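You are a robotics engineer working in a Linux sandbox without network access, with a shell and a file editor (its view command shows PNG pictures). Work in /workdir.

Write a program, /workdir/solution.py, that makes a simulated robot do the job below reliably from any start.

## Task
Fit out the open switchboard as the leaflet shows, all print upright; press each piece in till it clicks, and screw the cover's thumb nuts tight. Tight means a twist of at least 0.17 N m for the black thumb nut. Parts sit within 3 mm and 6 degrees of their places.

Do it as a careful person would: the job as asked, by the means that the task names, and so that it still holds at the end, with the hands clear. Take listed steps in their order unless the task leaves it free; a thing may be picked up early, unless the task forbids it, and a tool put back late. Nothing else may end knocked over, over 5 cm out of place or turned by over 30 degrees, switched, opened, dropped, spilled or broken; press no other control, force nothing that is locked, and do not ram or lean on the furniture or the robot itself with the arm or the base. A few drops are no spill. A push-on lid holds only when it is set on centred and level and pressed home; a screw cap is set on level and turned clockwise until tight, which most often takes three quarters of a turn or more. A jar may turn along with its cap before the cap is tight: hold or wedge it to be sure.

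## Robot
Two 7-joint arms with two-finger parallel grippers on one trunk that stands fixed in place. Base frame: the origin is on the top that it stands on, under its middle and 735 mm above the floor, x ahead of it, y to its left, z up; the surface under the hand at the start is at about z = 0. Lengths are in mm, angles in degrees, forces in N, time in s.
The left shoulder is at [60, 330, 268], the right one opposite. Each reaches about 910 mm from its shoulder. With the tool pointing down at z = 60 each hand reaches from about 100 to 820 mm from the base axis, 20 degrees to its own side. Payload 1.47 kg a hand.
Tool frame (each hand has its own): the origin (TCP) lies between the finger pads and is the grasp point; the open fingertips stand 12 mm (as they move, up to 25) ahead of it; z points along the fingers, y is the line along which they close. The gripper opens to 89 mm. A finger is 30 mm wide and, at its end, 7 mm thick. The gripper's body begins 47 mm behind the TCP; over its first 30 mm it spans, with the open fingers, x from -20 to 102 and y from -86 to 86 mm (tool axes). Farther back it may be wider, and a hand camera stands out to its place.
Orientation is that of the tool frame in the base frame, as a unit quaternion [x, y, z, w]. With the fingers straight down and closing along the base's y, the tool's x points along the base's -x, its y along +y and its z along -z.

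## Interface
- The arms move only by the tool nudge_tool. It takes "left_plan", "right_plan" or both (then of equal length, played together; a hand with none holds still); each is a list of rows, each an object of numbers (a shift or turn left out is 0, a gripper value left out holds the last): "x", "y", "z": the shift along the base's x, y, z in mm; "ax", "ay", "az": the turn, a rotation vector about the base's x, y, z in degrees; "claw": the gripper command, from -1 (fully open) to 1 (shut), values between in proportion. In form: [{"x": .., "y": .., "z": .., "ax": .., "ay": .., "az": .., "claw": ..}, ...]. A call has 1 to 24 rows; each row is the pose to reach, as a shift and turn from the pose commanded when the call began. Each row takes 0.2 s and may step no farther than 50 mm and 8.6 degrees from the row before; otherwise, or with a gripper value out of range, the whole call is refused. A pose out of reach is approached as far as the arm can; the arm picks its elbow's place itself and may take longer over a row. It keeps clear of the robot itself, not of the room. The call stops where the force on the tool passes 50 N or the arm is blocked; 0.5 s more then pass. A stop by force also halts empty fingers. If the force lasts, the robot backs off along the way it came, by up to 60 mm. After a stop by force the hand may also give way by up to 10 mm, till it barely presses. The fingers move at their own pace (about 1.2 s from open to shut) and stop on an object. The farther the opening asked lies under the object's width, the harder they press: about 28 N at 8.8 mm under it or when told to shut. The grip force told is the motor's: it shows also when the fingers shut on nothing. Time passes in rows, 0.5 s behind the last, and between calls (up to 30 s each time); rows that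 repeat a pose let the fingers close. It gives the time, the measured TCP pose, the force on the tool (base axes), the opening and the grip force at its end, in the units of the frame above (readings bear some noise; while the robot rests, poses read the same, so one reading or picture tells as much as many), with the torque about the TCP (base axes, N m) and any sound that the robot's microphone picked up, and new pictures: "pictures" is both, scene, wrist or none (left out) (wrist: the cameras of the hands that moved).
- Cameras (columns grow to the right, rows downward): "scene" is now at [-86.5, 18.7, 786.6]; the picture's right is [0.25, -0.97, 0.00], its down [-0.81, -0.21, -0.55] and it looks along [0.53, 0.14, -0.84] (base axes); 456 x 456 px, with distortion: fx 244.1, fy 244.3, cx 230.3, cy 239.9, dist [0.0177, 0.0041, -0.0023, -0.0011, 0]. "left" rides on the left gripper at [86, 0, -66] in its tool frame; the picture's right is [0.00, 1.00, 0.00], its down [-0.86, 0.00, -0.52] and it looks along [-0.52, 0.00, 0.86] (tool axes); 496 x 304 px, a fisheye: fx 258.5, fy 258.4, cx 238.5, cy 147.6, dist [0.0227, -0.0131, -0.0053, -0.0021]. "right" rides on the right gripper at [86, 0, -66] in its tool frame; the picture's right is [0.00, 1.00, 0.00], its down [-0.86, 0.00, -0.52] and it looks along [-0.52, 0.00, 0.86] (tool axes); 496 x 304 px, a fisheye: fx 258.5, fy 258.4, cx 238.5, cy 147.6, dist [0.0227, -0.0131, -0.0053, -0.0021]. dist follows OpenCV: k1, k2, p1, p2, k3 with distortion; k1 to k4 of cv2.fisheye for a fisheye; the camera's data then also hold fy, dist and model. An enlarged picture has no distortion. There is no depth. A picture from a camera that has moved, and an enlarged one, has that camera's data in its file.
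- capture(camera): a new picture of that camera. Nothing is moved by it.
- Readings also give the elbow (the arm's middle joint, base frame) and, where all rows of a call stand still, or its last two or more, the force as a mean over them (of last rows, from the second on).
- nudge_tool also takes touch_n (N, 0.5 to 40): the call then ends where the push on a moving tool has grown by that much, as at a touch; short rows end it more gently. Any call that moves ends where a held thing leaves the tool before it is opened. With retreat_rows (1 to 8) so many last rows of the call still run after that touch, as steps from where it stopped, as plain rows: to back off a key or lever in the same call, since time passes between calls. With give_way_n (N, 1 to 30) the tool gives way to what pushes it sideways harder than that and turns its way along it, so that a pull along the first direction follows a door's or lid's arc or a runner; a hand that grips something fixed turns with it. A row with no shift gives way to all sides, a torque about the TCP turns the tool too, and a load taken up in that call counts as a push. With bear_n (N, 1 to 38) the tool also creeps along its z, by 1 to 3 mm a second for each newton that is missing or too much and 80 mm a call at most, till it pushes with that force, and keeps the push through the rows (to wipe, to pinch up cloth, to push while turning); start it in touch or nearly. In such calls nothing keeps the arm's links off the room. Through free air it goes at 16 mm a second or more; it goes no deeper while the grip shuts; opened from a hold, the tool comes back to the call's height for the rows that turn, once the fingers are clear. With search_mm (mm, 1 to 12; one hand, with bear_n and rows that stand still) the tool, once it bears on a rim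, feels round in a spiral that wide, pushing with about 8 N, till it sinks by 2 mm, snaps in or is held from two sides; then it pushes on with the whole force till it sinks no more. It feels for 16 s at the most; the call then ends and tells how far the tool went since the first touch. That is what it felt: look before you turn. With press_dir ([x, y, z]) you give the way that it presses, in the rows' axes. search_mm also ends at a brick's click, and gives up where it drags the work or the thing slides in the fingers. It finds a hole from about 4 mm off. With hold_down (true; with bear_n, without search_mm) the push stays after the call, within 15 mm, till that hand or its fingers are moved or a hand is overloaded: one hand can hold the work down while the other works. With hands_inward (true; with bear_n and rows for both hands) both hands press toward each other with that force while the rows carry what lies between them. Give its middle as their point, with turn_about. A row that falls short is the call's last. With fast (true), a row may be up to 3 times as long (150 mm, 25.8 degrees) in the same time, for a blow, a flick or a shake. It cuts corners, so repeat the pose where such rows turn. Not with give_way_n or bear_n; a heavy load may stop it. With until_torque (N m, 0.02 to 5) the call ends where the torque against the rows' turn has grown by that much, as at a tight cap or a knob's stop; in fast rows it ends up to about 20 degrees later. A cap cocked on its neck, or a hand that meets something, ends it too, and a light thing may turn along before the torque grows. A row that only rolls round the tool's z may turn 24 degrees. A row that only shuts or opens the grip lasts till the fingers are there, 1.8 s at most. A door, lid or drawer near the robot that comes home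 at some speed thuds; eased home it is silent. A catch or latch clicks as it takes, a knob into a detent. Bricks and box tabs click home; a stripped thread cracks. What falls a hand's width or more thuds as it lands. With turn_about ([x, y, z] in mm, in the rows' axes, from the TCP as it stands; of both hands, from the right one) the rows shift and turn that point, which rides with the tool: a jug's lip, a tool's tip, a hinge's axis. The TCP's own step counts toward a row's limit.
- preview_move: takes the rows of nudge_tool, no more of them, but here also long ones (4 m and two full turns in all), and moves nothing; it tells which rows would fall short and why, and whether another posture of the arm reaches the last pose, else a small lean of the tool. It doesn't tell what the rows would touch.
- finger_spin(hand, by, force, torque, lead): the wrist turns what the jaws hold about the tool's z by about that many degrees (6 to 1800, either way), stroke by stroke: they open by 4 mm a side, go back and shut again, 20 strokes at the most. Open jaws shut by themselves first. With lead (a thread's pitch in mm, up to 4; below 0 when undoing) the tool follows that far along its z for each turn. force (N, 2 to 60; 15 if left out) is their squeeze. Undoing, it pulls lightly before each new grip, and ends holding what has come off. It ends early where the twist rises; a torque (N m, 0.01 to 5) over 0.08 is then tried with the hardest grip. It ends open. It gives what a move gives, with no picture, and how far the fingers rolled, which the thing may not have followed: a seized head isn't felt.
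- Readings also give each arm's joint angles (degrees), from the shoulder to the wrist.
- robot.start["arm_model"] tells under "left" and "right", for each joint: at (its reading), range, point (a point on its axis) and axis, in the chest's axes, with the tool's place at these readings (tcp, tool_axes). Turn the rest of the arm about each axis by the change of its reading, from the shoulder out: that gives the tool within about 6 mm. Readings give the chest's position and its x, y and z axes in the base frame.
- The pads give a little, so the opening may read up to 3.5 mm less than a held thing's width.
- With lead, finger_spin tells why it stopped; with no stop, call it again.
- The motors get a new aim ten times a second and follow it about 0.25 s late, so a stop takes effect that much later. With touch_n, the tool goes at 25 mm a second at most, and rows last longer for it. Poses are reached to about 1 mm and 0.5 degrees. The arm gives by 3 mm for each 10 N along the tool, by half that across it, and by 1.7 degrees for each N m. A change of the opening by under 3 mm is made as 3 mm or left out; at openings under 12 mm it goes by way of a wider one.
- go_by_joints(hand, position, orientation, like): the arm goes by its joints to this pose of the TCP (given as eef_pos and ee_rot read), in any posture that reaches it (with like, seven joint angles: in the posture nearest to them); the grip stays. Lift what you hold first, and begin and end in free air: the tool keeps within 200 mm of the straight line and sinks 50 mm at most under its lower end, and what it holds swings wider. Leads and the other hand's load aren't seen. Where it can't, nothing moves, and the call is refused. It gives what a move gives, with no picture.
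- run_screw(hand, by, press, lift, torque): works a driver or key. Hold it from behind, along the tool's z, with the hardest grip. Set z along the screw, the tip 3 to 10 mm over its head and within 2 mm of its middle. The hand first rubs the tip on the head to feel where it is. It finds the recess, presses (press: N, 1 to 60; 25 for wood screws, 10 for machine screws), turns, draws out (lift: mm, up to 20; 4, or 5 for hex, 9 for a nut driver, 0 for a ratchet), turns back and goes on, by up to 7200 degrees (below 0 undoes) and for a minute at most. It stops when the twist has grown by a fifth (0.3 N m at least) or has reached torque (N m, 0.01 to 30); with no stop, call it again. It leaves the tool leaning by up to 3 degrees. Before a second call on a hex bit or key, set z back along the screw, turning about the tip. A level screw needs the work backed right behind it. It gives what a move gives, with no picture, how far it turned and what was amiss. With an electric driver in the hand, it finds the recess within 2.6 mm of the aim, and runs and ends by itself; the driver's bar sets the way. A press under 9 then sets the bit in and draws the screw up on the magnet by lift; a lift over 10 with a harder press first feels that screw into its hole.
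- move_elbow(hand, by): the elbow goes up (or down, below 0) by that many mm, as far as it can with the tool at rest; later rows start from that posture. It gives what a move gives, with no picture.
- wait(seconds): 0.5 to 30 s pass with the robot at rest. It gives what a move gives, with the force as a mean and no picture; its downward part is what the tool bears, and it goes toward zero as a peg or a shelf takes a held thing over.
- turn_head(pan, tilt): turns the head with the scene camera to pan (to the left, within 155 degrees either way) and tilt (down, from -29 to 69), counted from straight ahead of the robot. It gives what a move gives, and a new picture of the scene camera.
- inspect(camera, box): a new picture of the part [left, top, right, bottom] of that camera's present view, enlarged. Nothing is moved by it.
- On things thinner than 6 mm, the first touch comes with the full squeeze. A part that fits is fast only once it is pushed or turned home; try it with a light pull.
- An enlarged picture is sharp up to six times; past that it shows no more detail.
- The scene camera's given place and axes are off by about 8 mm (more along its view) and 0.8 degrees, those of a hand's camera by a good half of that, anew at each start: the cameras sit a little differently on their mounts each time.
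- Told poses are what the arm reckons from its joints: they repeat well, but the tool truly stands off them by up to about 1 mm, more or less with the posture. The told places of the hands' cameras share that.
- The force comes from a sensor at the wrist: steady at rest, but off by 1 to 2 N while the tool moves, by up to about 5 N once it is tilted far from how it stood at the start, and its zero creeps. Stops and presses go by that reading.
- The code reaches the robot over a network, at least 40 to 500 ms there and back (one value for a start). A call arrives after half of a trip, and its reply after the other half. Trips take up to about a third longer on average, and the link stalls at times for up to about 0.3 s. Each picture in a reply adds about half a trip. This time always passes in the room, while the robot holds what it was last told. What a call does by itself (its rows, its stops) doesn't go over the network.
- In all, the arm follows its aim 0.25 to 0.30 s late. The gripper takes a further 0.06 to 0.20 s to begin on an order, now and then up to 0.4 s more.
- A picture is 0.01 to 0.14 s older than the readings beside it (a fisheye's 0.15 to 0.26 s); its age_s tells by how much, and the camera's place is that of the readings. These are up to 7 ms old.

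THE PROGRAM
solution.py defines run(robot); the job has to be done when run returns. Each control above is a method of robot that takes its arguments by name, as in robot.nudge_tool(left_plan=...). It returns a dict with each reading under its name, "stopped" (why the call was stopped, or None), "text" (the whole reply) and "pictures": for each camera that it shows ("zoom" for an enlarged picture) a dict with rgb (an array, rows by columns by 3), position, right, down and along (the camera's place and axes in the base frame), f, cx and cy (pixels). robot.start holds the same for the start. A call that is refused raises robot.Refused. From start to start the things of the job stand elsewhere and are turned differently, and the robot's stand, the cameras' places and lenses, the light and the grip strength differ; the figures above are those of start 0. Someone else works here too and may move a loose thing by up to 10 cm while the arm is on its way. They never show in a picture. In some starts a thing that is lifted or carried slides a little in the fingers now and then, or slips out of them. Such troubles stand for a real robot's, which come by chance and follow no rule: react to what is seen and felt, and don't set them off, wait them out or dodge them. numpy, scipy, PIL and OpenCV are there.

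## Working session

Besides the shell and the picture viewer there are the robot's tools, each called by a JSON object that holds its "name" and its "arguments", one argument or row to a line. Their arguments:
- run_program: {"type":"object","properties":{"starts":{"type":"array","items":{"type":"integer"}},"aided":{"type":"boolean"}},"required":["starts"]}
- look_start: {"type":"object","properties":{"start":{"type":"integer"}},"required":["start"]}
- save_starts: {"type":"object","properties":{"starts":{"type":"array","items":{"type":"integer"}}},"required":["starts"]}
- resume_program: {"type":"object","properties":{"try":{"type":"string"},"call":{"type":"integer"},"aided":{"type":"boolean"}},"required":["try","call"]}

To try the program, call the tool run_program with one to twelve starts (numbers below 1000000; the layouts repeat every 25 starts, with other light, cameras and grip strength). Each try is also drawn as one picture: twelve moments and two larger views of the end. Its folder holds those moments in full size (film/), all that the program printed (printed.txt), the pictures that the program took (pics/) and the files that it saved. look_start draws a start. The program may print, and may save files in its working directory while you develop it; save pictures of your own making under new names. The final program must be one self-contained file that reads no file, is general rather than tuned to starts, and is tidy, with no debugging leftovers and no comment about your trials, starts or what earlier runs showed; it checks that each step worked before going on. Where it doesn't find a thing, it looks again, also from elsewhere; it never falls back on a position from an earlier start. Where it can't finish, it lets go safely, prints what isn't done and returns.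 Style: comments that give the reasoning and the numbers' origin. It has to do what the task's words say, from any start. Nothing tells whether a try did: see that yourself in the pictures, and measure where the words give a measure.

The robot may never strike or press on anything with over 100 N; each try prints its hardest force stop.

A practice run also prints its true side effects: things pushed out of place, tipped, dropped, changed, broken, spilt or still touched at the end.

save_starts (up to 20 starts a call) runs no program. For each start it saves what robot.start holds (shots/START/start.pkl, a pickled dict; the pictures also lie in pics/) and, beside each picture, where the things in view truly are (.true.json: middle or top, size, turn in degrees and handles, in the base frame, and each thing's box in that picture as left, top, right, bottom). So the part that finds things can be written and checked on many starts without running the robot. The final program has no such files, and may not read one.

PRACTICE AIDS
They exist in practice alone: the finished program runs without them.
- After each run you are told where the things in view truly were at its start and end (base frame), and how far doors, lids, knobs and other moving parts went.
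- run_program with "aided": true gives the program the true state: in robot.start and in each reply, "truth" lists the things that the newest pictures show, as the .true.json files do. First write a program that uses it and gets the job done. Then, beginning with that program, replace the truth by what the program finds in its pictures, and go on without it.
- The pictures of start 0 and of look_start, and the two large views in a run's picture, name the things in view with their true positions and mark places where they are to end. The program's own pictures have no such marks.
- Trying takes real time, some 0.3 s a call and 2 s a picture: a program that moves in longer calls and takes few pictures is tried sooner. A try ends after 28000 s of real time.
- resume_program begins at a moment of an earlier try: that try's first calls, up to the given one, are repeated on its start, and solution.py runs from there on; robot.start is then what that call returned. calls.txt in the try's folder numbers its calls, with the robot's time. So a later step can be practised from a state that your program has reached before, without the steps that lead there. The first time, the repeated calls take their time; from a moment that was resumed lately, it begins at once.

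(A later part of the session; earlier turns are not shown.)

```bash
cd /workdir; cat src/1_frames.py src/2_shapes.py src/3_vision.py
```

```text
"""Fits out the switchboard as its leaflet shows.

Both hand cameras are calibrated on the switchboard itself, then every piece is found by
fitting its measured shape to the pictures.  The left hand fits all pieces from above.  A piece
that lies on its side is picked by the right hand and handed over; one that is out of reach or
hemmed in is first moved to a free spot.  Lengths are in mm, angles in degrees, forces in N.
"""
import collections
import contextlib
import functools
import itertools

import cv2
import numpy as np
from numpy.linalg import inv, norm
from scipy.optimize import least_squares
from scipy.spatial.distance import cdist
from scipy.spatial.transform import Rotation

# ---------------------------------------------------------------------------------------------
# Frames: a pose is a 4 x 4 matrix.
# ---------------------------------------------------------------------------------------------
AXES = X, Y, Z = np.eye(3)


def frame(at=(0, 0, 0), turn=(0, 0, 0)):
    """The pose with this origin and this rotation vector."""
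    pose = np.eye(4)
    pose[:3, :3] = Rotation.from_rotvec(turn, degrees=True).as_matrix()
    pose[:3, 3] = at
    return pose


def from_axes(at, x, y, z):
    return np.vstack([np.column_stack([x, y, z, at]), [0, 0, 0, 1]]).astype(float)


def put(pose, points):
    """Points of the pose's own frame, in the outer frame."""
    return np.asarray(points) @ pose[:3, :3].T + pose[:3, 3]


def turned(pose, about, turn):
    """The pose turned about a point; point and rotation vector are in the outer frame."""
    return frame(about, turn) @ frame(-np.asarray(about)) @ pose


def turn_between(a, b):
    """The rotation vector, in the outer frame, that takes pose a to pose b."""
    return Rotation.from_matrix(b[:3, :3] @ a[:3, :3].T).as_rotvec(degrees=True)


def unit(v):
    return v / (norm(v, axis=-1, keepdims=True) + 1e-9)
# ---------------------------------------------------------------------------------------------
# Shapes.  All sizes are measured from enlarged pictures, to about 0.2 mm.
# ---------------------------------------------------------------------------------------------
COLOURS = WOOD, WHITE, DARK, ORANGE, RED, YELLOW, GREEN, BLUE, KHAKI, RUST, METAL = range(11)


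class Solid:
    """A shape made of blocks (colour, x0, x1, y0, y1, z0, z1), with an eighth entry for the
    axis of a round one.  A later block paints over an earlier one, which makes labels."""

    def __init__(self, blocks, step=3.0):
        spans = np.array([block[1:7] for block in blocks], float).reshape(-1, 3, 2)
        self.mid, self.half = spans.mean(2), np.ptp(spans, axis=2) / 2
        self.paint = np.array([block[0] for block in blocks])
        self.radial = np.array([1 - AXES[b[7]] if len(b) > 7 else 0 * X for b in blocks])
        self.low, self.high = spans.min((0, 2)), spans.max((0, 2))
        self.centre, self.radius = (self.low + self.high) / 2, norm(self.high - self.low) / 2
        self.blocks, self.step = blocks, step

    def block_at(self, points):
        """The index of the last block that holds each point, or -1."""
        q = (points[:, None] - self.mid) / self.half
        inside = (abs(q) < 1).all(2) & (norm(q * self.radial, axis=2) < 1)
        return np.where(inside, np.arange(len(self.mid)), -1).max(1)

    def _grid(self, block, fixed):
        """Points on a block with the given axes held at +-1, and the normals of those faces."""
        counts = np.ceil(2 * self.half[block] / self.step).astype(int)
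        ticks = [[fixed[a]] if a in fixed else (np.arange(n) + .5) / n * 2 - 1
                 for a, n in enumerate(counts)]
        q = np.array(list(itertools.product(*ticks)), float)
        radial = self.radial[block]
        outward = unit(q * radial)
        q = q * (1 - radial) + outward * abs(q * radial).max(1, keepdims=True)
        normals = [outward if radial[a] else np.tile(AXES[a] * side, (len(q), 1))
                   for a, side in fixed.items()]
        return self.mid[block] + q * self.half[block], normals

    def faces(self):
        """Points on the outer faces: position, normal, colour and the area each stands for."""
        found = []
        for block, axis, side in itertools.product(range(len(self.mid)), range(3), (-1, 1)):
            p, (n,) = self._grid(block, {axis: side})
            area = 4 * self.half[block].prod() / self.half[block, axis] / len(p)
            bare = (self.block_at(p + .02 * n) < 0) & (self.block_at(p - .02 * n) == block)
            found.append(np.c_[p, n, np.tile([self.paint[block], area], (len(p), 1))][bare])
        found = np.vstack(found)
        return found[:, :3], found[:, 3:6], found[:, 6].astype(int), found[:, 7]

    def edges(self):
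        """Points on creases and colour borders: position and the two faces' normals."""
        found = []
        for block, a in itertools.product(range(len(self.mid)), range(3)):
            b = (a + 1) % 3
            if self.half[block, (a + 2) % 3] < .7 or self.radial[block, [a, b]].all():
                continue
            for sa, sb in itertools.product((-1, 1), repeat=2):
                p, (n, m) = self._grid(block, {a: sa, b: sb})
                around = np.array([self.block_at(p + .02 * (i * n + j * m))
                                   for i, j in ((-1, -1), (-1, 1), (1, -1), (1, 1))])
                around = np.sort(np.where(around < 0, -1, self.paint[around]), 0)
                filled = (around >= 0).sum(0)
                shows = (filled % 2 == 1) | (filled == 2) & (around[2] != around[3])
                # Only a ridge is seen from where one of its own faces is; the ray test
                # decides for the others.
                found.append(np.c_[p, n, m, filled == 1][shows])
        found = np.vstack(found)
        return found[:, :3], found[:, 3:6], found[:, 6:9], found[:, 9] > 0

    def skin(self):
        return np.vstack([self.faces[0], self.edges[0]])

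    def hides(self, points, eye):
        """Whether the solid lies between each point and the eye (both in its own frame)."""
        ray = (eye - points).astype(np.float32)
        start = (points + .4 * unit(ray)).astype(np.float32)
        half = self.half * (1 - .3 * self.radial)  # the square inside a round block
        enter, leave = 0., 1 - 30 / norm(ray, axis=1)[:, None]  # not the camera's own housing
        for a in range(3):
            pace = 1 / (ray[:, a, None] + 1e-6)
            middle = (self.mid[:, a].astype(np.float32) - start[:, a, None]) * pace
            spread = half[:, a].astype(np.float32) * abs(pace)
            enter, leave = np.maximum(enter, middle - spread), np.minimum(leave, middle + spread)
        return (enter < leave).any(1)

    def distance(self, points):
        """How far each point (in its own frame) is from the blocks; below 0 inside."""
        out = abs(points[:, None] - self.mid) - self.half
        return (norm(np.maximum(out, 0), axis=2) + np.minimum(out.max(2), 0)).min(1)


def lowest(solid, pose):
    return put(pose, solid.skin)[:, 2].min()


def standing(solid, up):
    """The solid's pose on the top, over the origin, with this direction of its own pointing up."""
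    turn = unit(np.cross(up, Z)) * np.degrees(np.arccos(up[2])) if up[2] > -1 else X * 180
    pose = frame(turn=turn) @ frame(-solid.centre)
    return frame(-Z * lowest(solid, pose)) @ pose


def rod(colour, x, y, radius, z0, z1):
    return colour, x - radius, x + radius, y - radius, y + radius, z0, z1, 2


def module_body(half):
    """A rail module up to its shoulders.  The frames of all pieces have x along the rail, y
    towards the box's back wall and z up from their underside."""
    poles = (0,) if half < 10 else (-9, 9)
    return ([(WHITE, -half, half, -40, 40, 6, 44)]
            + [(WHITE, -half, half, 18 * s, 40 * s, 0, 6) for s in (-1, 1)]
            + [rod(METAL, x, y, 4, 43.7, 44) for x in poles for y in (-31, 31)])


def switch(half, colour):
    return Solid(module_body(half) + [
        (WHITE, -half, half, -22.4, 22.4, 44, 66),
        (colour, .7 - half, half - .7, 16.6, 21.7, 65.7, 66),
        (colour, 2.4 - half, half - 2.4, -16.7, -7.3, 66, 74.5)])


def surge_base():
    walls = [(WHITE, x0, x1, -20, 20, 22, 42) for x0, x1 in ((-17.8, -16), (-1.5, 1.5), (16, 17.8))]
    ends = [(WHITE, -17.8, 17.8, y0 * s, y1 * s, 22, top)
            for s in (-1, 1) for y0, y1, top in ((20, 40, 44), (20, 22.5, 56))]
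    return Solid([(WHITE, -17.8, 17.8, -40, 40, 6, 22)] + walls + ends + module_body(17.8)[1:]
                 + [(ORANGE, -11.8, 11.8, 39.7 * s, 40 * s, 26.1, 36) for s in (-1, 1)])


def terminal_bar(colour):
    return Solid([(colour, -32, 32, -5.5, 5.5, 0, 16.2), (METAL, -29.8, 29.8, -3.2, 3.2, 16.2, 21.1)])


STUDS = (-146.3, 45.6), (146.3, 45.6)
BOX_TOP, RAIL_TOP = 52.1, 11.5
SHAPES = {
    "blue bar": terminal_bar(BLUE),
    "green bar": terminal_bar(GREEN),
    "entry plate": Solid([(DARK, -40, 40, -2, 2, 0, 34.3)]
                         + [(DARK, x - 8, x + 8, -5, 5, 9.2, 25.2, 1) for x in (-21, 0, 21)], step=2),
    "main switch": switch(17.8, RED),
    "leakage switch": switch(17.8, DARK),
    "surge base": surge_base(),
    "cartridge": Solid([(ORANGE, -6.9, 6.9, -19.4, 19.4, 0, 49.8),
                        (GREEN, -4, 4, -5, 5, 49.5, 49.8)]),
    "green breaker": switch(8.8, GREEN),
    "blue breaker": switch(8.8, BLUE),
    "yellow breaker": switch(8.8, YELLOW),
    "cover": Solid([(WHITE, -162, 162, 23.5 * s, 93 * s, 0, 3) for s in (-1, 1)]
                   + [(WHITE, 128.5 * s, 162 * s, -23.5, 23.5, 0, 3) for s in (-1, 1)]
                   + [(WHITE, 45 * s, 95 * s, 56 * s, 64 * s, 3, 22) for s in (-1, 1)]
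                   + [rod(METAL, x, y, 3.75, 2.7, 3) for x, y in STUDS]
                   + [rod(YELLOW, 110, -72, 7, 2.7, 3)], step=5),
    "nut": Solid([rod(DARK, 0, 0, 12.5, 5, 17), rod(METAL, 0, 0, 3.2, 16.7, 17),
                  rod(YELLOW, 0, 0, 7.5, 0, 5), rod(METAL, 0, 0, 3.2, 0, .3)], step=2),
    "blank": Solid([(WHITE, -8.5, 8.5, -22.4, 22.4, 0, 23), (WHITE, -8.5, 8.5, -26.3, 26.3, 8, 10)],
                   step=2),
}
BOX = Solid(
    [(WHITE, -162, 162, -93, 93, 0, 4), (WHITE, -162, 162, -93, -89, 4, BOX_TOP),
     (WHITE, -41, 41, 89, 93, 4, 17.5), (KHAKI, -127, 127, -17.5, 17.5, 4, RAIL_TOP)]
    + [block for s, colour in ((-1, BLUE), (1, GREEN)) for block in (
        (WHITE, 158 * s, 162 * s, -89, 89, 4, BOX_TOP),              # end wall
        (WHITE, 41 * s, 162 * s, 89, 93, 4, BOX_TOP),                # back wall beside the slot
        (WHITE, 35 * s, 46 * s, 93.6, 96.8, 17.5, BOX_TOP),          # the slot's guides
        (WHITE, 35 * s, 46 * s, 85.4, 88.5, 17.5, BOX_TOP),
        (WHITE, 127 * s, 133 * s, -20, 20, 4, 26.5),                 # the rail's end stop
        (WHITE, 49.6 * s, 120.5 * s, 55.7, 73.1, 4, 25.2),           # the bar's holder and its rim
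        (colour, 49.6 * s, 120.5 * s, 55.7, 58, 25.2, 31.3),
        (colour, 49.6 * s, 120.5 * s, 70.8, 73.1, 25.2, 31.3),
        (colour, 49.6 * s, 52 * s, 58, 70.8, 25.2, 31.3),
        (colour, 118.1 * s, 120.5 * s, 58, 70.8, 25.2, 31.3),
        rod(WHITE, 146.3 * s, 45.6, 6.5, 4, BOX_TOP),                # post and stud
        rod(METAL, 146.3 * s, 45.6, 3, BOX_TOP, 65.5),
        (METAL, 162 * s, 184 * s, -11, 11, 0, 3))],                  # the tab it is screwed down by
    step=5)


def has_lever(kind):
    return kind.endswith(("switch", "breaker"))


def fingertip(opening):
    """How far the fingertips stand ahead of the TCP: they swing on an arc as they close."""
    return 25 - .0029 * (opening - 22) ** 2


@functools.lru_cache(None)
def gripper(opening, sweep=0):
    """The hand in its tool frame, drawn out backwards by the way it comes along z."""
    inner, tip = opening / 2, fingertip(opening)
    blocks = [(-22, 28, -54, 54, -150, -47), (-53, 0, -18, 18, -118, -79),  # body, its rear box
              (28, 109, -14, 14, -98, -63), (-45, 45, -45, 45, -250, -150)]  # camera, wrist
    for s in (-1, 1):
        blocks += [(-15, 15, s * inner, s * (inner + 7), tip - 39, tip),             # pad
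                   (-8, 8, s * (inner + 7), s * (inner + 13), tip - 43, tip - 7),    # its backing
                   (-12, 12, s * inner, s * (inner + 18), tip - 50, tip - 36),       # knuckle
                   (-12, 12, s * max(inner - 10, 0), s * (inner + 35), -70, tip - 47),  # links
                   (-12, 12, 0, s * max(55, inner + 45), -90, tip - 58)]
    return Solid([(DARK, *b[:4], b[4] - sweep, b[5]) for b in blocks], step=6)
# ---------------------------------------------------------------------------------------------
# Pictures: colours, edges, and fitting a shape to them.
# ---------------------------------------------------------------------------------------------
# Each colour from glare through full light to deep shade, as measured on the pieces: (log
# brightness, log red/green, log blue/green) against the picture's white.
SHADES = {
    WOOD: [(-.21, .1, -.11), (-.33, .15, -.19), (-.53, .2, -.26), (-.98, .22, -.3), (-1.4, .23, -.3)],
    WHITE: [(.11, -.01, .01), (.01, 0, 0), (-.23, .02, -.03), (-.4, .06, -.08), (-.63, .09, -.11)],
    DARK: [(-.45, .01, -.01), (-.8, .03, -.03), (-1.26, .07, -.07), (-1.9, .06, -.05)],
    ORANGE: [(-.11, .26, -.09), (-.26, .39, -.2), (-.37, .47, -.31), (-.83, .55, -.51), (-1.2, .68, -.87)],
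    RED: [(-.13, .27, -.01), (-.35, .43, -.05), (-.51, .65, -.1), (-.94, .74, -.22), (-1.2, .82, -.25)],
    YELLOW: [(-.06, .08, -.16), (-.15, .14, -.28), (-.25, .18, -.4), (-.36, .2, -.53), (-.75, .26, -.82)],
    GREEN: [(-.18, -.12, -.09), (-.46, -.26, -.23), (-.61, -.4, -.32), (-.73, -.48, -.38), (-1.3, -.42, -.43)],
    BLUE: [(-.24, -.04, .07), (-.4, -.15, .19), (-.5, -.25, .27), (-.83, -.35, .33), (-1.4, -.22, .2)],
    KHAKI: [(.01, .01, -.07), (-.14, .03, -.11), (-.28, .04, -.16), (-.57, .07, -.25)],
    RUST: [(-.75, .16, -.05), (-1, .22, -.08), (-1.3, .28, -.13)],  # the scrap tray
}
LOOK_LOW, LOOK_STEP, LOOK_COUNT = np.array([[-2.2, -.8, -1.2], [.08, .015, .015], [32, 128, 128]], np.float32)


@functools.cache
def colour_table():
    """How well each colour suits (0 to 255) a grid of looks."""
    looks = np.indices(LOOK_COUNT.astype(int), np.float32).reshape(3, -1).T * LOOK_STEP + LOOK_LOW
    table = np.zeros((len(looks), len(COLOURS)), np.float32)
    for colour, knots in SHADES.items():
        shades = np.vstack([np.linspace(a, b, 4) for a, b in zip(knots, knots[1:])]).astype(np.float32)
        for shade in shades:
            # The hue scatters more in the shade, where grain tells, and in strong colours.
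            scatter = .018 + .025 * max(-shade[0], 0) + .06 * norm(shade[1:])
            off = (((looks - shade) / np.float32([.15, scatter, scatter])) ** 2).sum(1)
            table[:, colour] = np.maximum(table[:, colour], (1 + off / 8) ** -5.5 / scatter)  # Student's t
    table /= table.max(1, keepdims=True)  # so a look that two colours share counts for both
< truncated lines 292-349 >
...       return [cv2.Sobel(smooth, -1, *d, scale=1 / 8) for d in ((1, 0), (0, 1))]

    def lines(self):
        """How clear an edge there is (0 to 255) along each of six level directions."""
        middle = self.pose[:3, 3] + 300 * self.pose[:3, 2]
        ways = [[np.cos(a), np.sin(a), 0] for a in np.arange(6) * np.pi / 6]
        (gx, gy), lines = self.slopes, []
        for tx, ty in np.float32(unit(self.project(middle + ways)[0] - self.centre)):
            strength = norm(gy * tx - gx * ty, axis=2) - 2 * norm(gx * tx + gy * ty, axis=2)
            lines.append(cv2.dilate(np.uint8(np.clip(strength - 1, 0, 2.5) * 102), np.ones((3, 3))))
        return lines

    def open_sky(self):
        """255 where no hand stands in the picture."""
        rows, columns = np.indices(self.size[::-1] // 8) * 8 + 4
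        rays = self.rays(np.c_[columns.ravel(), rows.ravel()])
        free = self.sees(self.pose[:3, 3] + rays * 200, []).reshape(rows.shape)
        free = cv2.erode(free.astype(np.uint8) * 255, np.ones((3, 3)))
        return cv2.resize(free, tuple(self.size), interpolation=cv2.INTER_NEAREST)

    def sees(self, points, things):
        """Which base-frame points are in the picture and behind no hand and none of things."""
        pixels, _ = self.project(points)
        seen = ((pixels > 3) & (pixels < self.size - 4)).all(1)
        eye = self.pose[:3, 3]
        for solid, pose in things + self.hands:
            rays, to = unit(points - eye), put(pose, solid.centre) - eye
            near = seen & (to @ to - (rays @ to) ** 2 < solid.radius ** 2)
            if near.any():
                back = inv(pose)
                seen[near] = ~solid.hides(put(back, points[near]), put(back, eye))
        return seen


def edge_clues(view, solid, pose, others, reach):
    """For each edge point in sight: how the picture's edge moves with a shift and a turn of the
    solid about its centre, and where within reach (mm) the picture has edges, and how clear."""
    local, n, m, ridge = solid.edges
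    eye = view.pose[:3, 3]
    sight = unit(put(inv(pose), eye) - local)
    points, along = put(pose, local), np.cross(n, m)
    # An edge seen nearly end on has no direction in the picture.
    use = (~ridge | (np.maximum((sight * n).sum(1), (sight * m).sum(1)) > 0)) \
        & (abs((sight * along).sum(1)) < .97)
    use[use] = view.sees(points[use], [(solid, pose)] + others)
    if use.sum() < 8:
        return None
    points, along = points[use], along[use] @ pose[:3, :3].T
    across = unit(np.cross(along, points - eye))
    pixels, scale = view.project(points)
    step = view.project(points + across)[0] - pixels
    tangent = unit(view.project(points + along)[0] - pixels)
    offsets = np.linspace(-reach, reach, int(np.clip(2.5 * reach / scale.mean(), 9, 41)))
    where = (pixels[:, None] + offsets[:, None] * step[:, None]).astype(np.float32)
    gx, gy = (cv2.remap(g, where, None, cv2.INTER_CUBIC) for g in view.slopes)
    tx, ty = tangent.T[:, :, None, None].astype(np.float32)
    strength = norm(gy * tx - gx * ty, axis=2) - norm(gx * tx + gy * ty, axis=2)
    a, b, c = strength[:, :-2], strength[:, 1:-1], strength[:, 2:]
    found = offsets[1:-1] + (offsets[1] - offsets[0]) * (a - c) / np.minimum(a - 2 * b + c, -1e-6) / 2
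    clarity = np.where((b > a) & (b >= c), np.clip((b - 1) / 8, 0, 1), 0)  # grain stays under 1
    best = np.argsort(-clarity, 1)[:, :5]
    lever = np.radians(np.cross(points - put(pose, solid.centre), across))
    return (np.c_[across, lever], np.take_along_axis(np.clip(found, -reach, reach), best, 1),
            np.take_along_axis(clarity, best, 1), scale)


def fit(views, solid, pose, others=(), loose=(5, 5, 5, 5, 5, 5), axes=np.eye(4), reaches=(5, 2.5, 1.5)):
    """The pose near the given one at which the solid's edges lie on the pictures' edges, and
    the share of its edges that then do.  loose is how far it is expected to be off, as a shift
    along and a turn about the given axes."""
    centre = put(pose, solid.centre)
    views = [view for view in views if view.takes_in(centre, solid.radius)]
    # The arm's told pose is off by some 0.1 degrees with its posture, so each of several views
    # may see the solid shifted by that much.  These shifts follow the pose's six unknowns.
    drifts = [.002 * norm(view.pose[:3, 3] - centre) if len(views) > 1 else .01 for view in views]
    prior = np.diag(np.r_[loose, np.repeat(drifts, 3)] ** -2.)
    basis = np.kron(np.eye(2), axes[:3, :3])
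    prior[:6, :6] = basis @ prior[:6, :6] @ basis.T
    total, share = np.zeros(len(prior)), 0.
    for reach in reaches:
        clues = []
        for k, view in enumerate(views):
            own = slice(6 + 3 * k, 9 + 3 * k)
            clue = edge_clues(view, solid, frame(total[own]) @ pose, list(others), reach)
            if clue:
                moves = np.zeros((len(clue[0]), len(total)))
                moves[:, :6], moves[:, own] = clue[0], clue[0][:, :3]
                clues.append((moves, *clue[1:]))
        if not clues:
            return pose, 0.
        moves, found, clarity, scale = map(np.concatenate, zip(*clues))
        change = np.zeros(len(total))
        # Every edge in reach pulls, weighted by how near it is, and that nearness is asked for
        # more and more strictly; so a wrong first match doesn't stick.
        for spread in np.geomspace(reach / 2, reach / 5, 8):
            spread = np.maximum(spread, .7 * scale)[:, None]
            match = clarity * np.exp(-((found - (moves @ change)[:, None]) / spread) ** 2 / 2)
            weight = match / (match.sum(1, keepdims=True) + .1) / spread ** 2
            weight *= .2  # neighbouring points share their errors: five count as one
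            change = np.linalg.solve(moves.T @ (moves * weight.sum(1)[:, None]) + prior,
                                     moves.T @ (weight * found).sum(1) - prior @ total)
        total += change
        pose = frame(change[:3]) @ turned(pose, put(pose, solid.centre), change[3:6])
        miss = (found - (moves @ change)[:, None]) / np.maximum(.5, .8 * scale)[:, None]
        share = (np.minimum(3 * clarity, 1) * np.exp(-miss ** 2 / 2)).max(1).mean()
    return pose, share


def colour_votes(views, solid, pose, others=()):
    """For each colour: the area in sight (mm2, summed over the views) that should have it, and
    how much of that does."""
    local, normals, paint, area = solid.faces
    points = put(pose, local)
    due, met = np.zeros((2, len(COLOURS)))
    for view in views:
        facing = (unit(put(inv(pose), view.pose[:3, 3]) - local) * normals).sum(1)
        use = facing > .1
        use[use] = view.sees(points[use], [(solid, pose)] + list(others))
        column, row = np.rint(view.project(points[use])[0]).astype(int).T
        shown = area[use] * facing[use]
        due += np.bincount(paint[use], shown, len(COLOURS))
        met += np.bincount(paint[use], shown * view.colours[row, column, paint[use]] / 255, len(COLOURS))
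    return due, met


class Slices:
    """Level cuts through the room: how far all the views agree that a spot has a colour.  A top
    face shows sharply in the cut at its own height and is blurred in all others."""
    CELL = 2.0

    def __init__(self, views, middle, radius):
        self.views, self.cuts = views, {}
        self.corner = np.array(middle[:2]) - radius
        self.count = int(2 * radius / self.CELL)

    def cells(self, points):
        """Rows and columns of base-frame points; those outside go to the border."""
        cells = np.rint((points[..., :2] - self.corner) / self.CELL).astype(int)
        return tuple(np.moveaxis(np.clip(cells, 0, self.count - 1), -1, 0)[::-1])

    def lay(self, view, image, height):
        """An image of this view laid on the level plane, and where the view shows that plane."""
        plane = np.array([[self.CELL, 0, self.corner[0]], [0, self.CELL, self.corner[1]],
                          [0, 0, height], [0, 0, 1]])
        lens = np.array([[view.f, 0, view.centre[0]], [0, view.f, view.centre[1]], [0, 0, 1]])
        laid, seen = cv2.split(cv2.warpPerspective(
            cv2.merge([image, view.open_sky]), lens @ inv(view.pose)[:3] @ plane,
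            (self.count, self.count), flags=cv2.INTER_LINEAR | cv2.WARP_INVERSE_MAP))
        return laid * (seen == 255), seen == 255

    def cut(self, height, colour):
        key = 3 * round(height / 3), colour
        if key not in self.cuts:
            chance, seen = map(np.array, zip(*(self.lay(view, view.colours[..., colour], key[0])
                                               for view in self.views)))
            mean = chance.sum(0, np.float32) / np.maximum(seen.sum(0, np.uint8), 1)
            least = np.where(seen, chance, 255).min(0)
            self.cuts[key] = np.where(seen.any(0), (mean + least) / 510, np.float32(.49))
        return self.cuts[key]

    def line_cuts(self, height):
        key = 3 * round(height / 3), "lines"
        if key not in self.cuts:
            self.cuts[key] = np.zeros((6, self.count, self.count), np.float32)
            for k, cut in enumerate(self.cuts[key]):
                clear, seen = map(np.array, zip(*(self.lay(view, view.lines[k], key[0]) for view in self.views)))
                cut += clear.sum(0, np.float32) / np.maximum(seen.sum(0, np.uint8), 1) / 255
        return self.cuts[key]

    def bare(self):
        """Where some view sees the wooden top."""
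        wood = np.max([self.lay(view, view.colours[..., WOOD], 0)[0] for view in self.views], 0)
        _, labels, stats, _ = cv2.connectedComponentsWithStats(np.uint8(wood > 200), connectivity=4)
        return (wood > 200) & (stats[labels, cv2.CC_STAT_AREA] > 400)  # not specks, such as rust

    def grown(self, cells, radius):
        """The cells within this distance of the given ones."""
        return cv2.distanceTransform(np.uint8(~cells), cv2.DIST_L2, 5) <= radius / self.CELL

    def tops(self, things):
        """The height of the known things over each cell."""
        tops = np.zeros((self.count, self.count), np.float32)
        for solid, pose in things:
            points = put(pose, solid.skin)
            np.maximum.at(tops, self.cells(points), points[:, 2])
        return cv2.morphologyEx(tops, cv2.MORPH_CLOSE, np.ones((3, 3)))

    def large(self, tops):
        """Whatever is unknown and covers a disc of 90 mm is no small piece: the floor, a leaflet,
        the scrap tray.  The tray's wall, which is much like the entry plate, goes with it."""
        large = self.grown(~self.grown(self.bare | self.grown(tops > 0, 30), 45), 45)
        return large | self.grown(large & (self.cut(0, RUST) > .9), 22)

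    def search(self, solid, up, height, within):
        """Scores and poses of the solid, resting this way up at this height, where its top faces
        have their colours and edges, and a rim around them has other colours."""
        pattern = [(spot + Z * height, *more) for spot, *more in top_pattern(solid, tuple(up))]
        rest = frame(Z * height) @ standing(solid, up)
        anchor, _, colour, _ = pattern[0]
        yaws = np.radians(np.arange(0, 360, min(6, 250 / solid.radius)))
        cells = np.flatnonzero((self.cut(anchor[2], colour) > (.5 if colour == WHITE else .1)) & within)
        cell, yaw = (a.ravel().astype(np.int32) for a in np.meshgrid(cells, np.arange(len(yaws))))
        score = np.zeros(len(cell), np.float32)
        for k, (spot, sign, colour, way) in enumerate(pattern):
            shift = complex(*(spot - anchor)[:2]) * np.exp(1j * yaws) / self.CELL
            shift = np.rint(shift.imag) * self.count + np.rint(shift.real)
            if colour is None:
                cut = self.line_cuts(spot[2])
                shift += np.rint((way + yaws) * 6 / np.pi) % 6 * self.count ** 2
            else:
                cut = self.cut(spot[2], colour)
            score += sign * cut.take(cell + shift.astype(np.int32)[yaw], mode="clip")
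            if k % 18 == 17:  # drop the hopeless early; a perfect match scores 2 for each 3 spots
                keep = score > .2 * (k - 8)
                cell, yaw, score = cell[keep], yaw[keep], score[keep]
        score *= 1.5 / len(pattern)
        facing = np.exp(1j * yaws[yaw])
        origin = complex(*self.corner) + self.CELL * (cell % self.count + 1j * (cell // self.count)) \
            - facing * complex(*anchor[:2])
        middle = origin + facing * complex(*put(rest, solid.centre)[:2])
        poses, hits = [], np.zeros(len(score))
        while score.max(initial=0) > 0:
            k = score.argmax()
            poses.append((score[k], frame([origin[k].real, origin[k].imag, 0], Z * np.degrees(yaws[yaw[k]])) @ rest))
            near = abs(middle - middle[k]) < max(solid.radius / 2, 15)
            hits += near
            score[near & (abs(facing - facing[k]) < .7) | (hits > 1)] = 0  # two turns for one place
        return poses


@functools.cache
def top_pattern(solid, way_up, count=48):
    """What shows of a resting solid from above, as (spot, sign, colour, direction), by turns: a
    spot just under a top face, one just outside of it, and one on an edge."""
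    local, normals, paint, area = solid.faces
    back = inv(rest := standing(solid, way_up))
    eye = put(back, [0, 0, 1e5])
    up = (normals @ way_up > .7) & ~solid.hides(local, eye) & (paint != METAL)
    spots, paint, area = put(rest, local[up]), paint[up], area[up]
    rim = np.vstack([spots + (2.5 + solid.step / 2) * way for way in (X, Y, -X, -Y)])
    outside = (solid.distance(put(back, rim - Z)) > 2) & ~solid.hides(put(back, rim), eye)
    rim, rim_paint = rim[outside], np.tile(paint, 4)[outside]
    # A thin top is easily missed, while a spot a little deeper is covered from all sides.
    blocks = solid.block_at(local[up] - .02 * normals[up])
    spots[:, 2] -= np.minimum(solid.half[blocks] @ np.abs(way_up), 3)
    local, n, m, _ = solid.edges
    along = np.cross(n, m) @ rest[:3, :3].T
    level = (abs(along[:, 2]) < .2) & (np.maximum(n @ way_up, m @ way_up) > .7) & ~solid.hides(local, eye)
    edges, ways = put(rest, local[level]), np.arctan2(along[level, 1], along[level, 0])
    # A small patch of colour says more than its area.
    shares = np.bincount(paint, area, len(COLOURS)) ** .4
    dice = np.random.default_rng(0)
    inner, outer = (dice.choice(len(p), count, p=p / p.sum()) for p in (
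        shares[c] / np.bincount(c)[c] for c in (paint, rim_paint)))
    # The first spot anchors the search: it is the one nearest to the middle.
    inner = np.roll(inner, -int(norm((spots[inner] - put(rest, solid.centre))[:, :2], axis=1).argmin()))
    return [entry for i, o, e in zip(inner, outer, dice.choice(len(edges), count)) for entry in (
        (spots[i], 1, paint[i], None), (rim[o], -1, rim_paint[o], None), (edges[e], 1, None, ways[e]))]
```

```bash
cd /workdir; cat src/4_finding.py; sed -n 30,95p src/3_vision.py
```

```text
# ---------------------------------------------------------------------------------------------
# Finding the switchboard, and the cameras' errors with it.
# ---------------------------------------------------------------------------------------------
BENCH_MIDDLE, BENCH_RADIUS = (480, 300), 540  # all of the bench that the arms can reach


def box_by_rail(view):
    """The box's two possible poses if this view shows its khaki rail (254 x 35) whole."""
    khaki = cv2.morphologyEx(view.colours[..., KHAKI], cv2.MORPH_OPEN, np.ones((5, 5))) > 128
    for outline in cv2.findContours(khaki.astype(np.uint8), cv2.RETR_EXTERNAL, cv2.CHAIN_APPROX_NONE)[0]:
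        eye, rays = view.pose[:3, 3], view.rays(outline[:, 0])
        spots = eye + rays * (RAIL_TOP - eye[2]) / rays[:, 2:]
        middle, sides, yaw = cv2.minAreaRect(spots[:, :2].astype(np.float32))
        if abs(max(sides) - 254) < 20 and abs(min(sides) - 35) < 8:
            return [frame([*middle, 0], Z * (yaw + 90 * (sides[0] < sides[1]) + turn)) for turn in (0, 180)]
    return []


def calibrate(views):
    """Gives the box's pose, or None, and corrects the places of the cameras that saw it.  The
    box stands flat and its size is known, so views from all round leave one way for a camera to
    sit.  The first round uses only views that show the whole rail, the later ones all."""
    box, spots = None, BOX.edges[0][::25]
    for reaches in ((7, 5, 4, 3, 2, 1.5), (5, 3, 2, 1.5), (2.5, 1.5)):
        sightings = []
        for view in views:
            starts = [box] if view.camera.calibrated and box is not None else box_by_rail(view)
            fits = [fit([view], BOX, start, loose=(8, 8, 8, .7, .7, 2), reaches=reaches) for start in starts]
            pose, share = max(fits, key=lambda f: f[1], default=(np.eye(4), 0))
            inside = view.sees(put(pose, spots), [])
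            if share > .5 and inside.mean() > .4:
                sightings.append((view, pose, spots[inside], view.project(put(pose, spots[inside]))[0]))
        if len(sightings) < 2:
            return None
        cameras = list({view.camera for view, *_ in sightings})

        def misses(x):
            for camera, error in zip(cameras, x[3:].reshape(-1, 6)):
                camera.error, camera.calibrated = frame(error[:3], error[3:]), True
            pose = frame([*x[:2], 0], Z * x[2])
            return np.concatenate(
                [(view.project(put(pose, local))[0] - pixels).ravel() for view, _, local, pixels in sightings]
                + [x[3:] / np.tile([5, 5, 5, .5, .5, .5], len(cameras))])  # the errors' stated size

        box = sightings[0][1]
        guess = np.r_[box[:2, 3], turn_between(np.eye(4), box)[2], np.zeros(6 * len(cameras))]
        best = least_squares(misses, guess, loss="soft_l1").x
        spread = np.median(abs(misses(best)))
        box = frame([*best[:2], 0], Z * best[2])
    return box if spread < 1.5 else None  # pixels


# ---------------------------------------------------------------------------------------------
# Finding the loose pieces.
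# ---------------------------------------------------------------------------------------------
ON_TOP = 5, 5, .01, .01, .01, 5  # how loose the pose of a thing is that stands flat


class Piece:
    def __init__(self, kind, pose, lead=0.):
        self.kind, self.solid, self.pose = kind, SHAPES[kind], pose
        self.lead = lead  # by how much this kind and way round fit better than any other
        self.examined = False  # whether it has been looked at from its ends for that

    def become(self, other, examined=False):
        vars(self).update(vars(other), examined=examined)

    @property
    def centre(self):
        return put(self.pose, self.solid.centre)

    @property
    def body(self):
        return self.solid, self.pose


def usual_ups(kind):
    """The piece's own axes that point up when it has been laid out or set down."""
    if kind in ("cover", "nut"):
        return [Z]
    return [Z, Y if kind.endswith(("bar", "plate")) else X] + [-X] * has_lever(kind)


def all_ups(kind):
    """After a fall it may lie on any face, or lean round any of its axes.  The nut is round, and
    the cover is too large to tip far."""
    axes, step = ([Y], 15) if kind == "nut" else (AXES, 5 if kind == "cover" else 15)
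    ups = {tuple(put(frame(turn=axis * angle), np.roll(axis, 1)).round(6))
           for axis in axes for angle in range(0, 360, step)}
    return [up for up in sorted(ups) if kind != "cover" or up[2] > .93]


def lookalikes(kind):
    """The other kinds with the same body, which only a lever's colour tells apart."""
    return [other for other in SHAPES if has_lever(kind) and other != kind and other.split()[-1] == kind.split()[-1]]


def twins(kind, pose):
    """The kinds and poses that fill nearly the same room as this one, and differ from it."""
    yield kind, pose
    if has_lever(kind) or kind == "cover":
        half_turn = frame(turn=Z * 180)
    elif kind.endswith(("bar", "cartridge", "blank")):  # these look much the same either way up
        middle = Z * 8.1 if kind.endswith("bar") else SHAPES[kind].centre  # of the coloured body
        half_turn = turned(np.eye(4), middle, Y * 180)
    else:
        return
    yield kind, pose @ half_turn
    for other in lookalikes(kind):
        yield other, pose
        yield other, pose @ half_turn


def settle(views, solid, pose, others):
    """A fit that keeps the piece's tilt, unless a free one is clearly better: it may lean.  One
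    view alone doesn't tell that."""
    flat = fit(views, solid, pose, others, ON_TOP, reaches=(4, 2.5, 1.5))
    if len(views) == 1 or not .3 < flat[1] < .7:
        return flat
    free = fit(views, solid, flat[0], others, (4, 4, 3, 6, 6, 4), reaches=(5, 4, 2.5, 1.5))
    return free if free[1] > flat[1] + .08 else flat


def identify(views, kind, pose, others):
    """The piece among the twins whose colours and edges fit best, and its share of edges."""
    options = []
    for other, twin in twins(kind, pose):
        twin, edges = fit(views, SHAPES[other], twin, others, ON_TOP, reaches=(2.5, 1.5))
        marks = 0  # levers, labels and windows count by their pixels: from afar they are blurred
        for view in views:
            due, met = colour_votes([view], SHAPES[other], twin, others)
            marks += np.delete(met - due / 2, [SHAPES[other].paint[0], METAL]).sum() / view.project(twin[:3, 3:].T)[1][0] ** 2
        # Ten pixels weigh as much as 1 % of the edges; with no lever in sight, the kind stays.
        options.append((edges + marks / 1000 + .01 * (other == kind), other, twin, edges))
    options.sort(key=lambda option: -option[0])
    merit, kind, pose, edges = options[0]
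    return Piece(kind, pose, merit - options[1][0] if options[1:] else 1), edges


def colour_share(views, solid, pose, others):
    """How much of what should be in sight has its colour; little in sight counts against it."""
    due, met = (votes[:METAL].sum() for votes in colour_votes(views, solid, pose, others))
    return met / (due + 50)


def gap(a, pose_a, b, pose_b):
    """The least that two solids can be apart, by the balls around them."""
    return norm(put(pose_a, a.centre) - put(pose_b, b.centre)) - a.radius - b.radius


def overlap(a, pose_a, b, pose_b):
    """Whether two solids reach into one another by more than a fit may be off."""
    if gap(a, pose_a, b, pose_b) > 0:
        return False
    for first, second, between in ((a, b, inv(pose_a) @ pose_b), (b, a, inv(pose_b) @ pose_a)):
        under_skin = second.faces[0][::5] - 1.5 * second.faces[1][::5]
        if (first.distance(put(between, under_skin)) < 0).mean() > .1:
            return True
    return False


def blocked(solid, pose, things):
    return any(overlap(solid, pose, *thing) for thing in things)


def confirm(views, kind, pose, others):
    """The piece at this pose, and how well that is borne out: its share of edges, in the main."""
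    piece, edges = identify(views, kind, pose, others)
    # The edge of some other thing can pass for a piece in one view, but hardly in two.
    sightings = sum(view.sees(put(pose, piece.solid.skin[::11]), others).mean() > .4 for view in views)
    return piece, (edges - .2 * (sightings < 2)) * (colour_share(views, *piece.body, others) > .55)


def find(slices, wanted, known, grades):
    """Looks for the wanted kinds (one entry a piece), resting as usual among the known (solid,
    pose) things, and gives the pieces that it finds.  The clearest are taken first, grade by
    grade, as they explain away false matches and tell what they hide of the others."""
    views, wanted, found, tops = slices.views, list(wanted), [], slices.tops(known)
    levels = (0, (tops < 3.5) & ~slices.large(tops)), (4, (tops > 2) & (tops < 12))  # the top, the box's floor
    rough = [(score, kind, pose) for kind in dict.fromkeys(wanted) for up in usual_ups(kind)
             for level in levels[:1 if SHAPES[kind].paint[0] == WHITE else 2]
             for score, pose in slices.search(SHAPES[kind], up, *level)]
    for grade in grades:
        doubtful = []
        for _, kind, pose in sorted(rough, key=lambda hit: -hit[0]):
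            solid = SHAPES[kind]
            near = [thing for thing in known + [piece.body for piece in found] if gap(solid, pose, *thing) < 60]
            if kind not in wanted or blocked(solid, pose, near) or colour_share(views, solid, pose, near) < .5:
                continue
            pose, edges = settle(views, solid, pose, near)
            if edges < .3:
                continue
            piece, edges = confirm(views, kind, pose, near)
            if edges > grade and piece.kind in wanted:
                wanted.remove(piece.kind)
                found.append(piece)
            else:
                doubtful.append((edges, piece.kind, piece.pose))
        rough = doubtful
    return found


def spread_out(matches, room):
    """The best of the (merit, piece) matches that have this much room between their middles."""
    kept = []
    for merit, piece in sorted(matches, key=lambda match: -match[0]):
        if merit > 0 and all(norm(piece.centre - other.centre) > room for _, other in kept):
            kept.append((merit, piece))
    return kept


def find_fallen(slices, kind, known):
    """A slow search for a piece that may lean, or lie on other things: gives the best matches,
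    one for a place, as (how well it is borne out, piece)."""
    views, solid, tops, rough = slices.views, SHAPES[kind], slices.tops(known), []
    open_ground = ~slices.large(tops) | (kind == "cover")
    for height in range(0, 80, 8):
        borne = slices.grown(tops > height - 5, solid.radius) & open_ground
        for up in all_ups(kind):
            free = tops < height + put(standing(solid, up), solid.centre)[2] + 2
            rough += slices.search(solid, up, height, borne & free)

    def refit(pose):
        pose, edges = fit(views, solid, pose, known, (6, 6, 6, 10, 10, 10), reaches=(7, 5, 4, 2.5, 1.5))
        return edges * (lowest(solid, pose) > -3 and not blocked(solid, pose, known)), Piece(kind, pose)

    fits, tries, dice = [], collections.Counter(), np.random.default_rng(0)
    for _, pose in sorted(rough, key=lambda hit: -hit[0]):
        place = tuple(put(pose, solid.centre)[:2] // 25)
        if len(fits) < 120 and tries[place] < 12 and not blocked(solid, pose, known) \
                and colour_share(views, solid, pose, known) > .5:
            tries[place] += 1
            fits.append(refit(pose))
    # The rough poses lean round one axis only, so more fits are begun from all round the best.
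    for count in (8, 4):
        fits += [refit(frame(dice.normal(0, 3, 3)) @ turned(piece.pose, piece.centre, dice.normal(0, 10, 3)))
                 for _, piece in spread_out(fits, 20)[:count] for _ in range(14)]
    matches = (confirm(views, kind, piece.pose, known) for _, piece in spread_out(fits, 2)[:15])
    return spread_out([(edges, piece) for piece, edges in matches if piece.kind == kind], 60)
            scatter = .018 + .025 * max(-shade[0], 0) + .06 * norm(shade[1:])
            off = (((looks - shade) / np.float32([.15, scatter, scatter])) ** 2).sum(1)
            table[:, colour] = np.maximum(table[:, colour], (1 + off / 8) ** -5.5 / scatter)  # Student's t
    table /= table.max(1, keepdims=True)  # so a look that two colours share counts for both
    table[:, METAL] = .5  # it mirrors whatever is near, so it speaks neither for nor against
    return (table * 255).astype(np.uint8).reshape(*LOOK_COUNT.astype(int), -1)


class Camera:
    """A hand camera: how it truly sits against its told place, and its colour cast."""

    def __init__(self):
        self.error, self.calibrated, self.white = np.eye(4), False, None

    def balance(self, views):
        """The white pieces are the bluest things on the wooden top."""
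        pixels = np.vstack([view.rgb[::4, ::4].reshape(-1, 3) for view in views]).astype(float)
        low, high = np.percentile(pixels[:, 2], (90, 98))
        self.white = pixels[(pixels[:, 2] >= low) & (pixels[:, 2] <= high)].mean(0)


class View:
    """An enlarged picture (these have no distortion) and the hands that may stand in it."""

    def __init__(self, picture, camera, hands):
        self.rgb, self.camera, self.hands = picture["rgb"], camera, hands
        u, _, vt = np.linalg.svd(np.column_stack([picture[k] for k in ("right", "down", "along")]))
        self.told = from_axes(picture["position"], *(u @ vt).T)
        self.f, self.centre = picture["f"], np.array([picture["cx"], picture["cy"]])
        self.size = np.array(self.rgb.shape[1::-1])

    @property
    def pose(self):
        return self.told @ self.camera.error

    def project(self, points):
        """Pixels of base-frame points, and the millimetres that a pixel spans there."""
        q = put(inv(self.pose), points)
        scale = np.maximum(q[:, 2], 1) / self.f
        return q[:, :2] / scale[:, None] + self.centre, scale

    def rays(self, pixels):
        return unit(np.c_[(pixels - self.centre) / self.f, np.ones(len(pixels))]) @ self.pose[:3, :3].T

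    def takes_in(self, centre, radius):
        """Whether any of this ball is in the picture."""
        pixels, scale = self.project([centre])
        return (abs(pixels - self.size / 2) < self.size / 2 + radius / scale).all()

    def colours(self):
        smooth = cv2.GaussianBlur(self.rgb.astype(np.float32), (0, 0), 1)
        looks = np.log((smooth / np.float32(self.camera.white) + .03) / 1.03) \
            @ np.float32([[1 / 3, 1, 0], [1 / 3, -1, -1], [1 / 3, 0, 1]])
        cells = np.clip(np.rint((looks - LOOK_LOW) / LOOK_STEP), 0, LOOK_COUNT - 1).astype(int)
        return colour_table()[cells[..., 0], cells[..., 1], cells[..., 2]]

    def slopes(self):
        """Gradients across and down; the root evens out their size in light and shade."""
        smooth = cv2.GaussianBlur(np.sqrt(self.rgb.astype(np.float32) * 255), (0, 0), 1)
        return [cv2.Sobel(smooth, -1, *d, scale=1 / 8) for d in ((1, 0), (0, 1))]

    def lines(self):
        """How clear an edge there is (0 to 255) along each of six level directions."""
```

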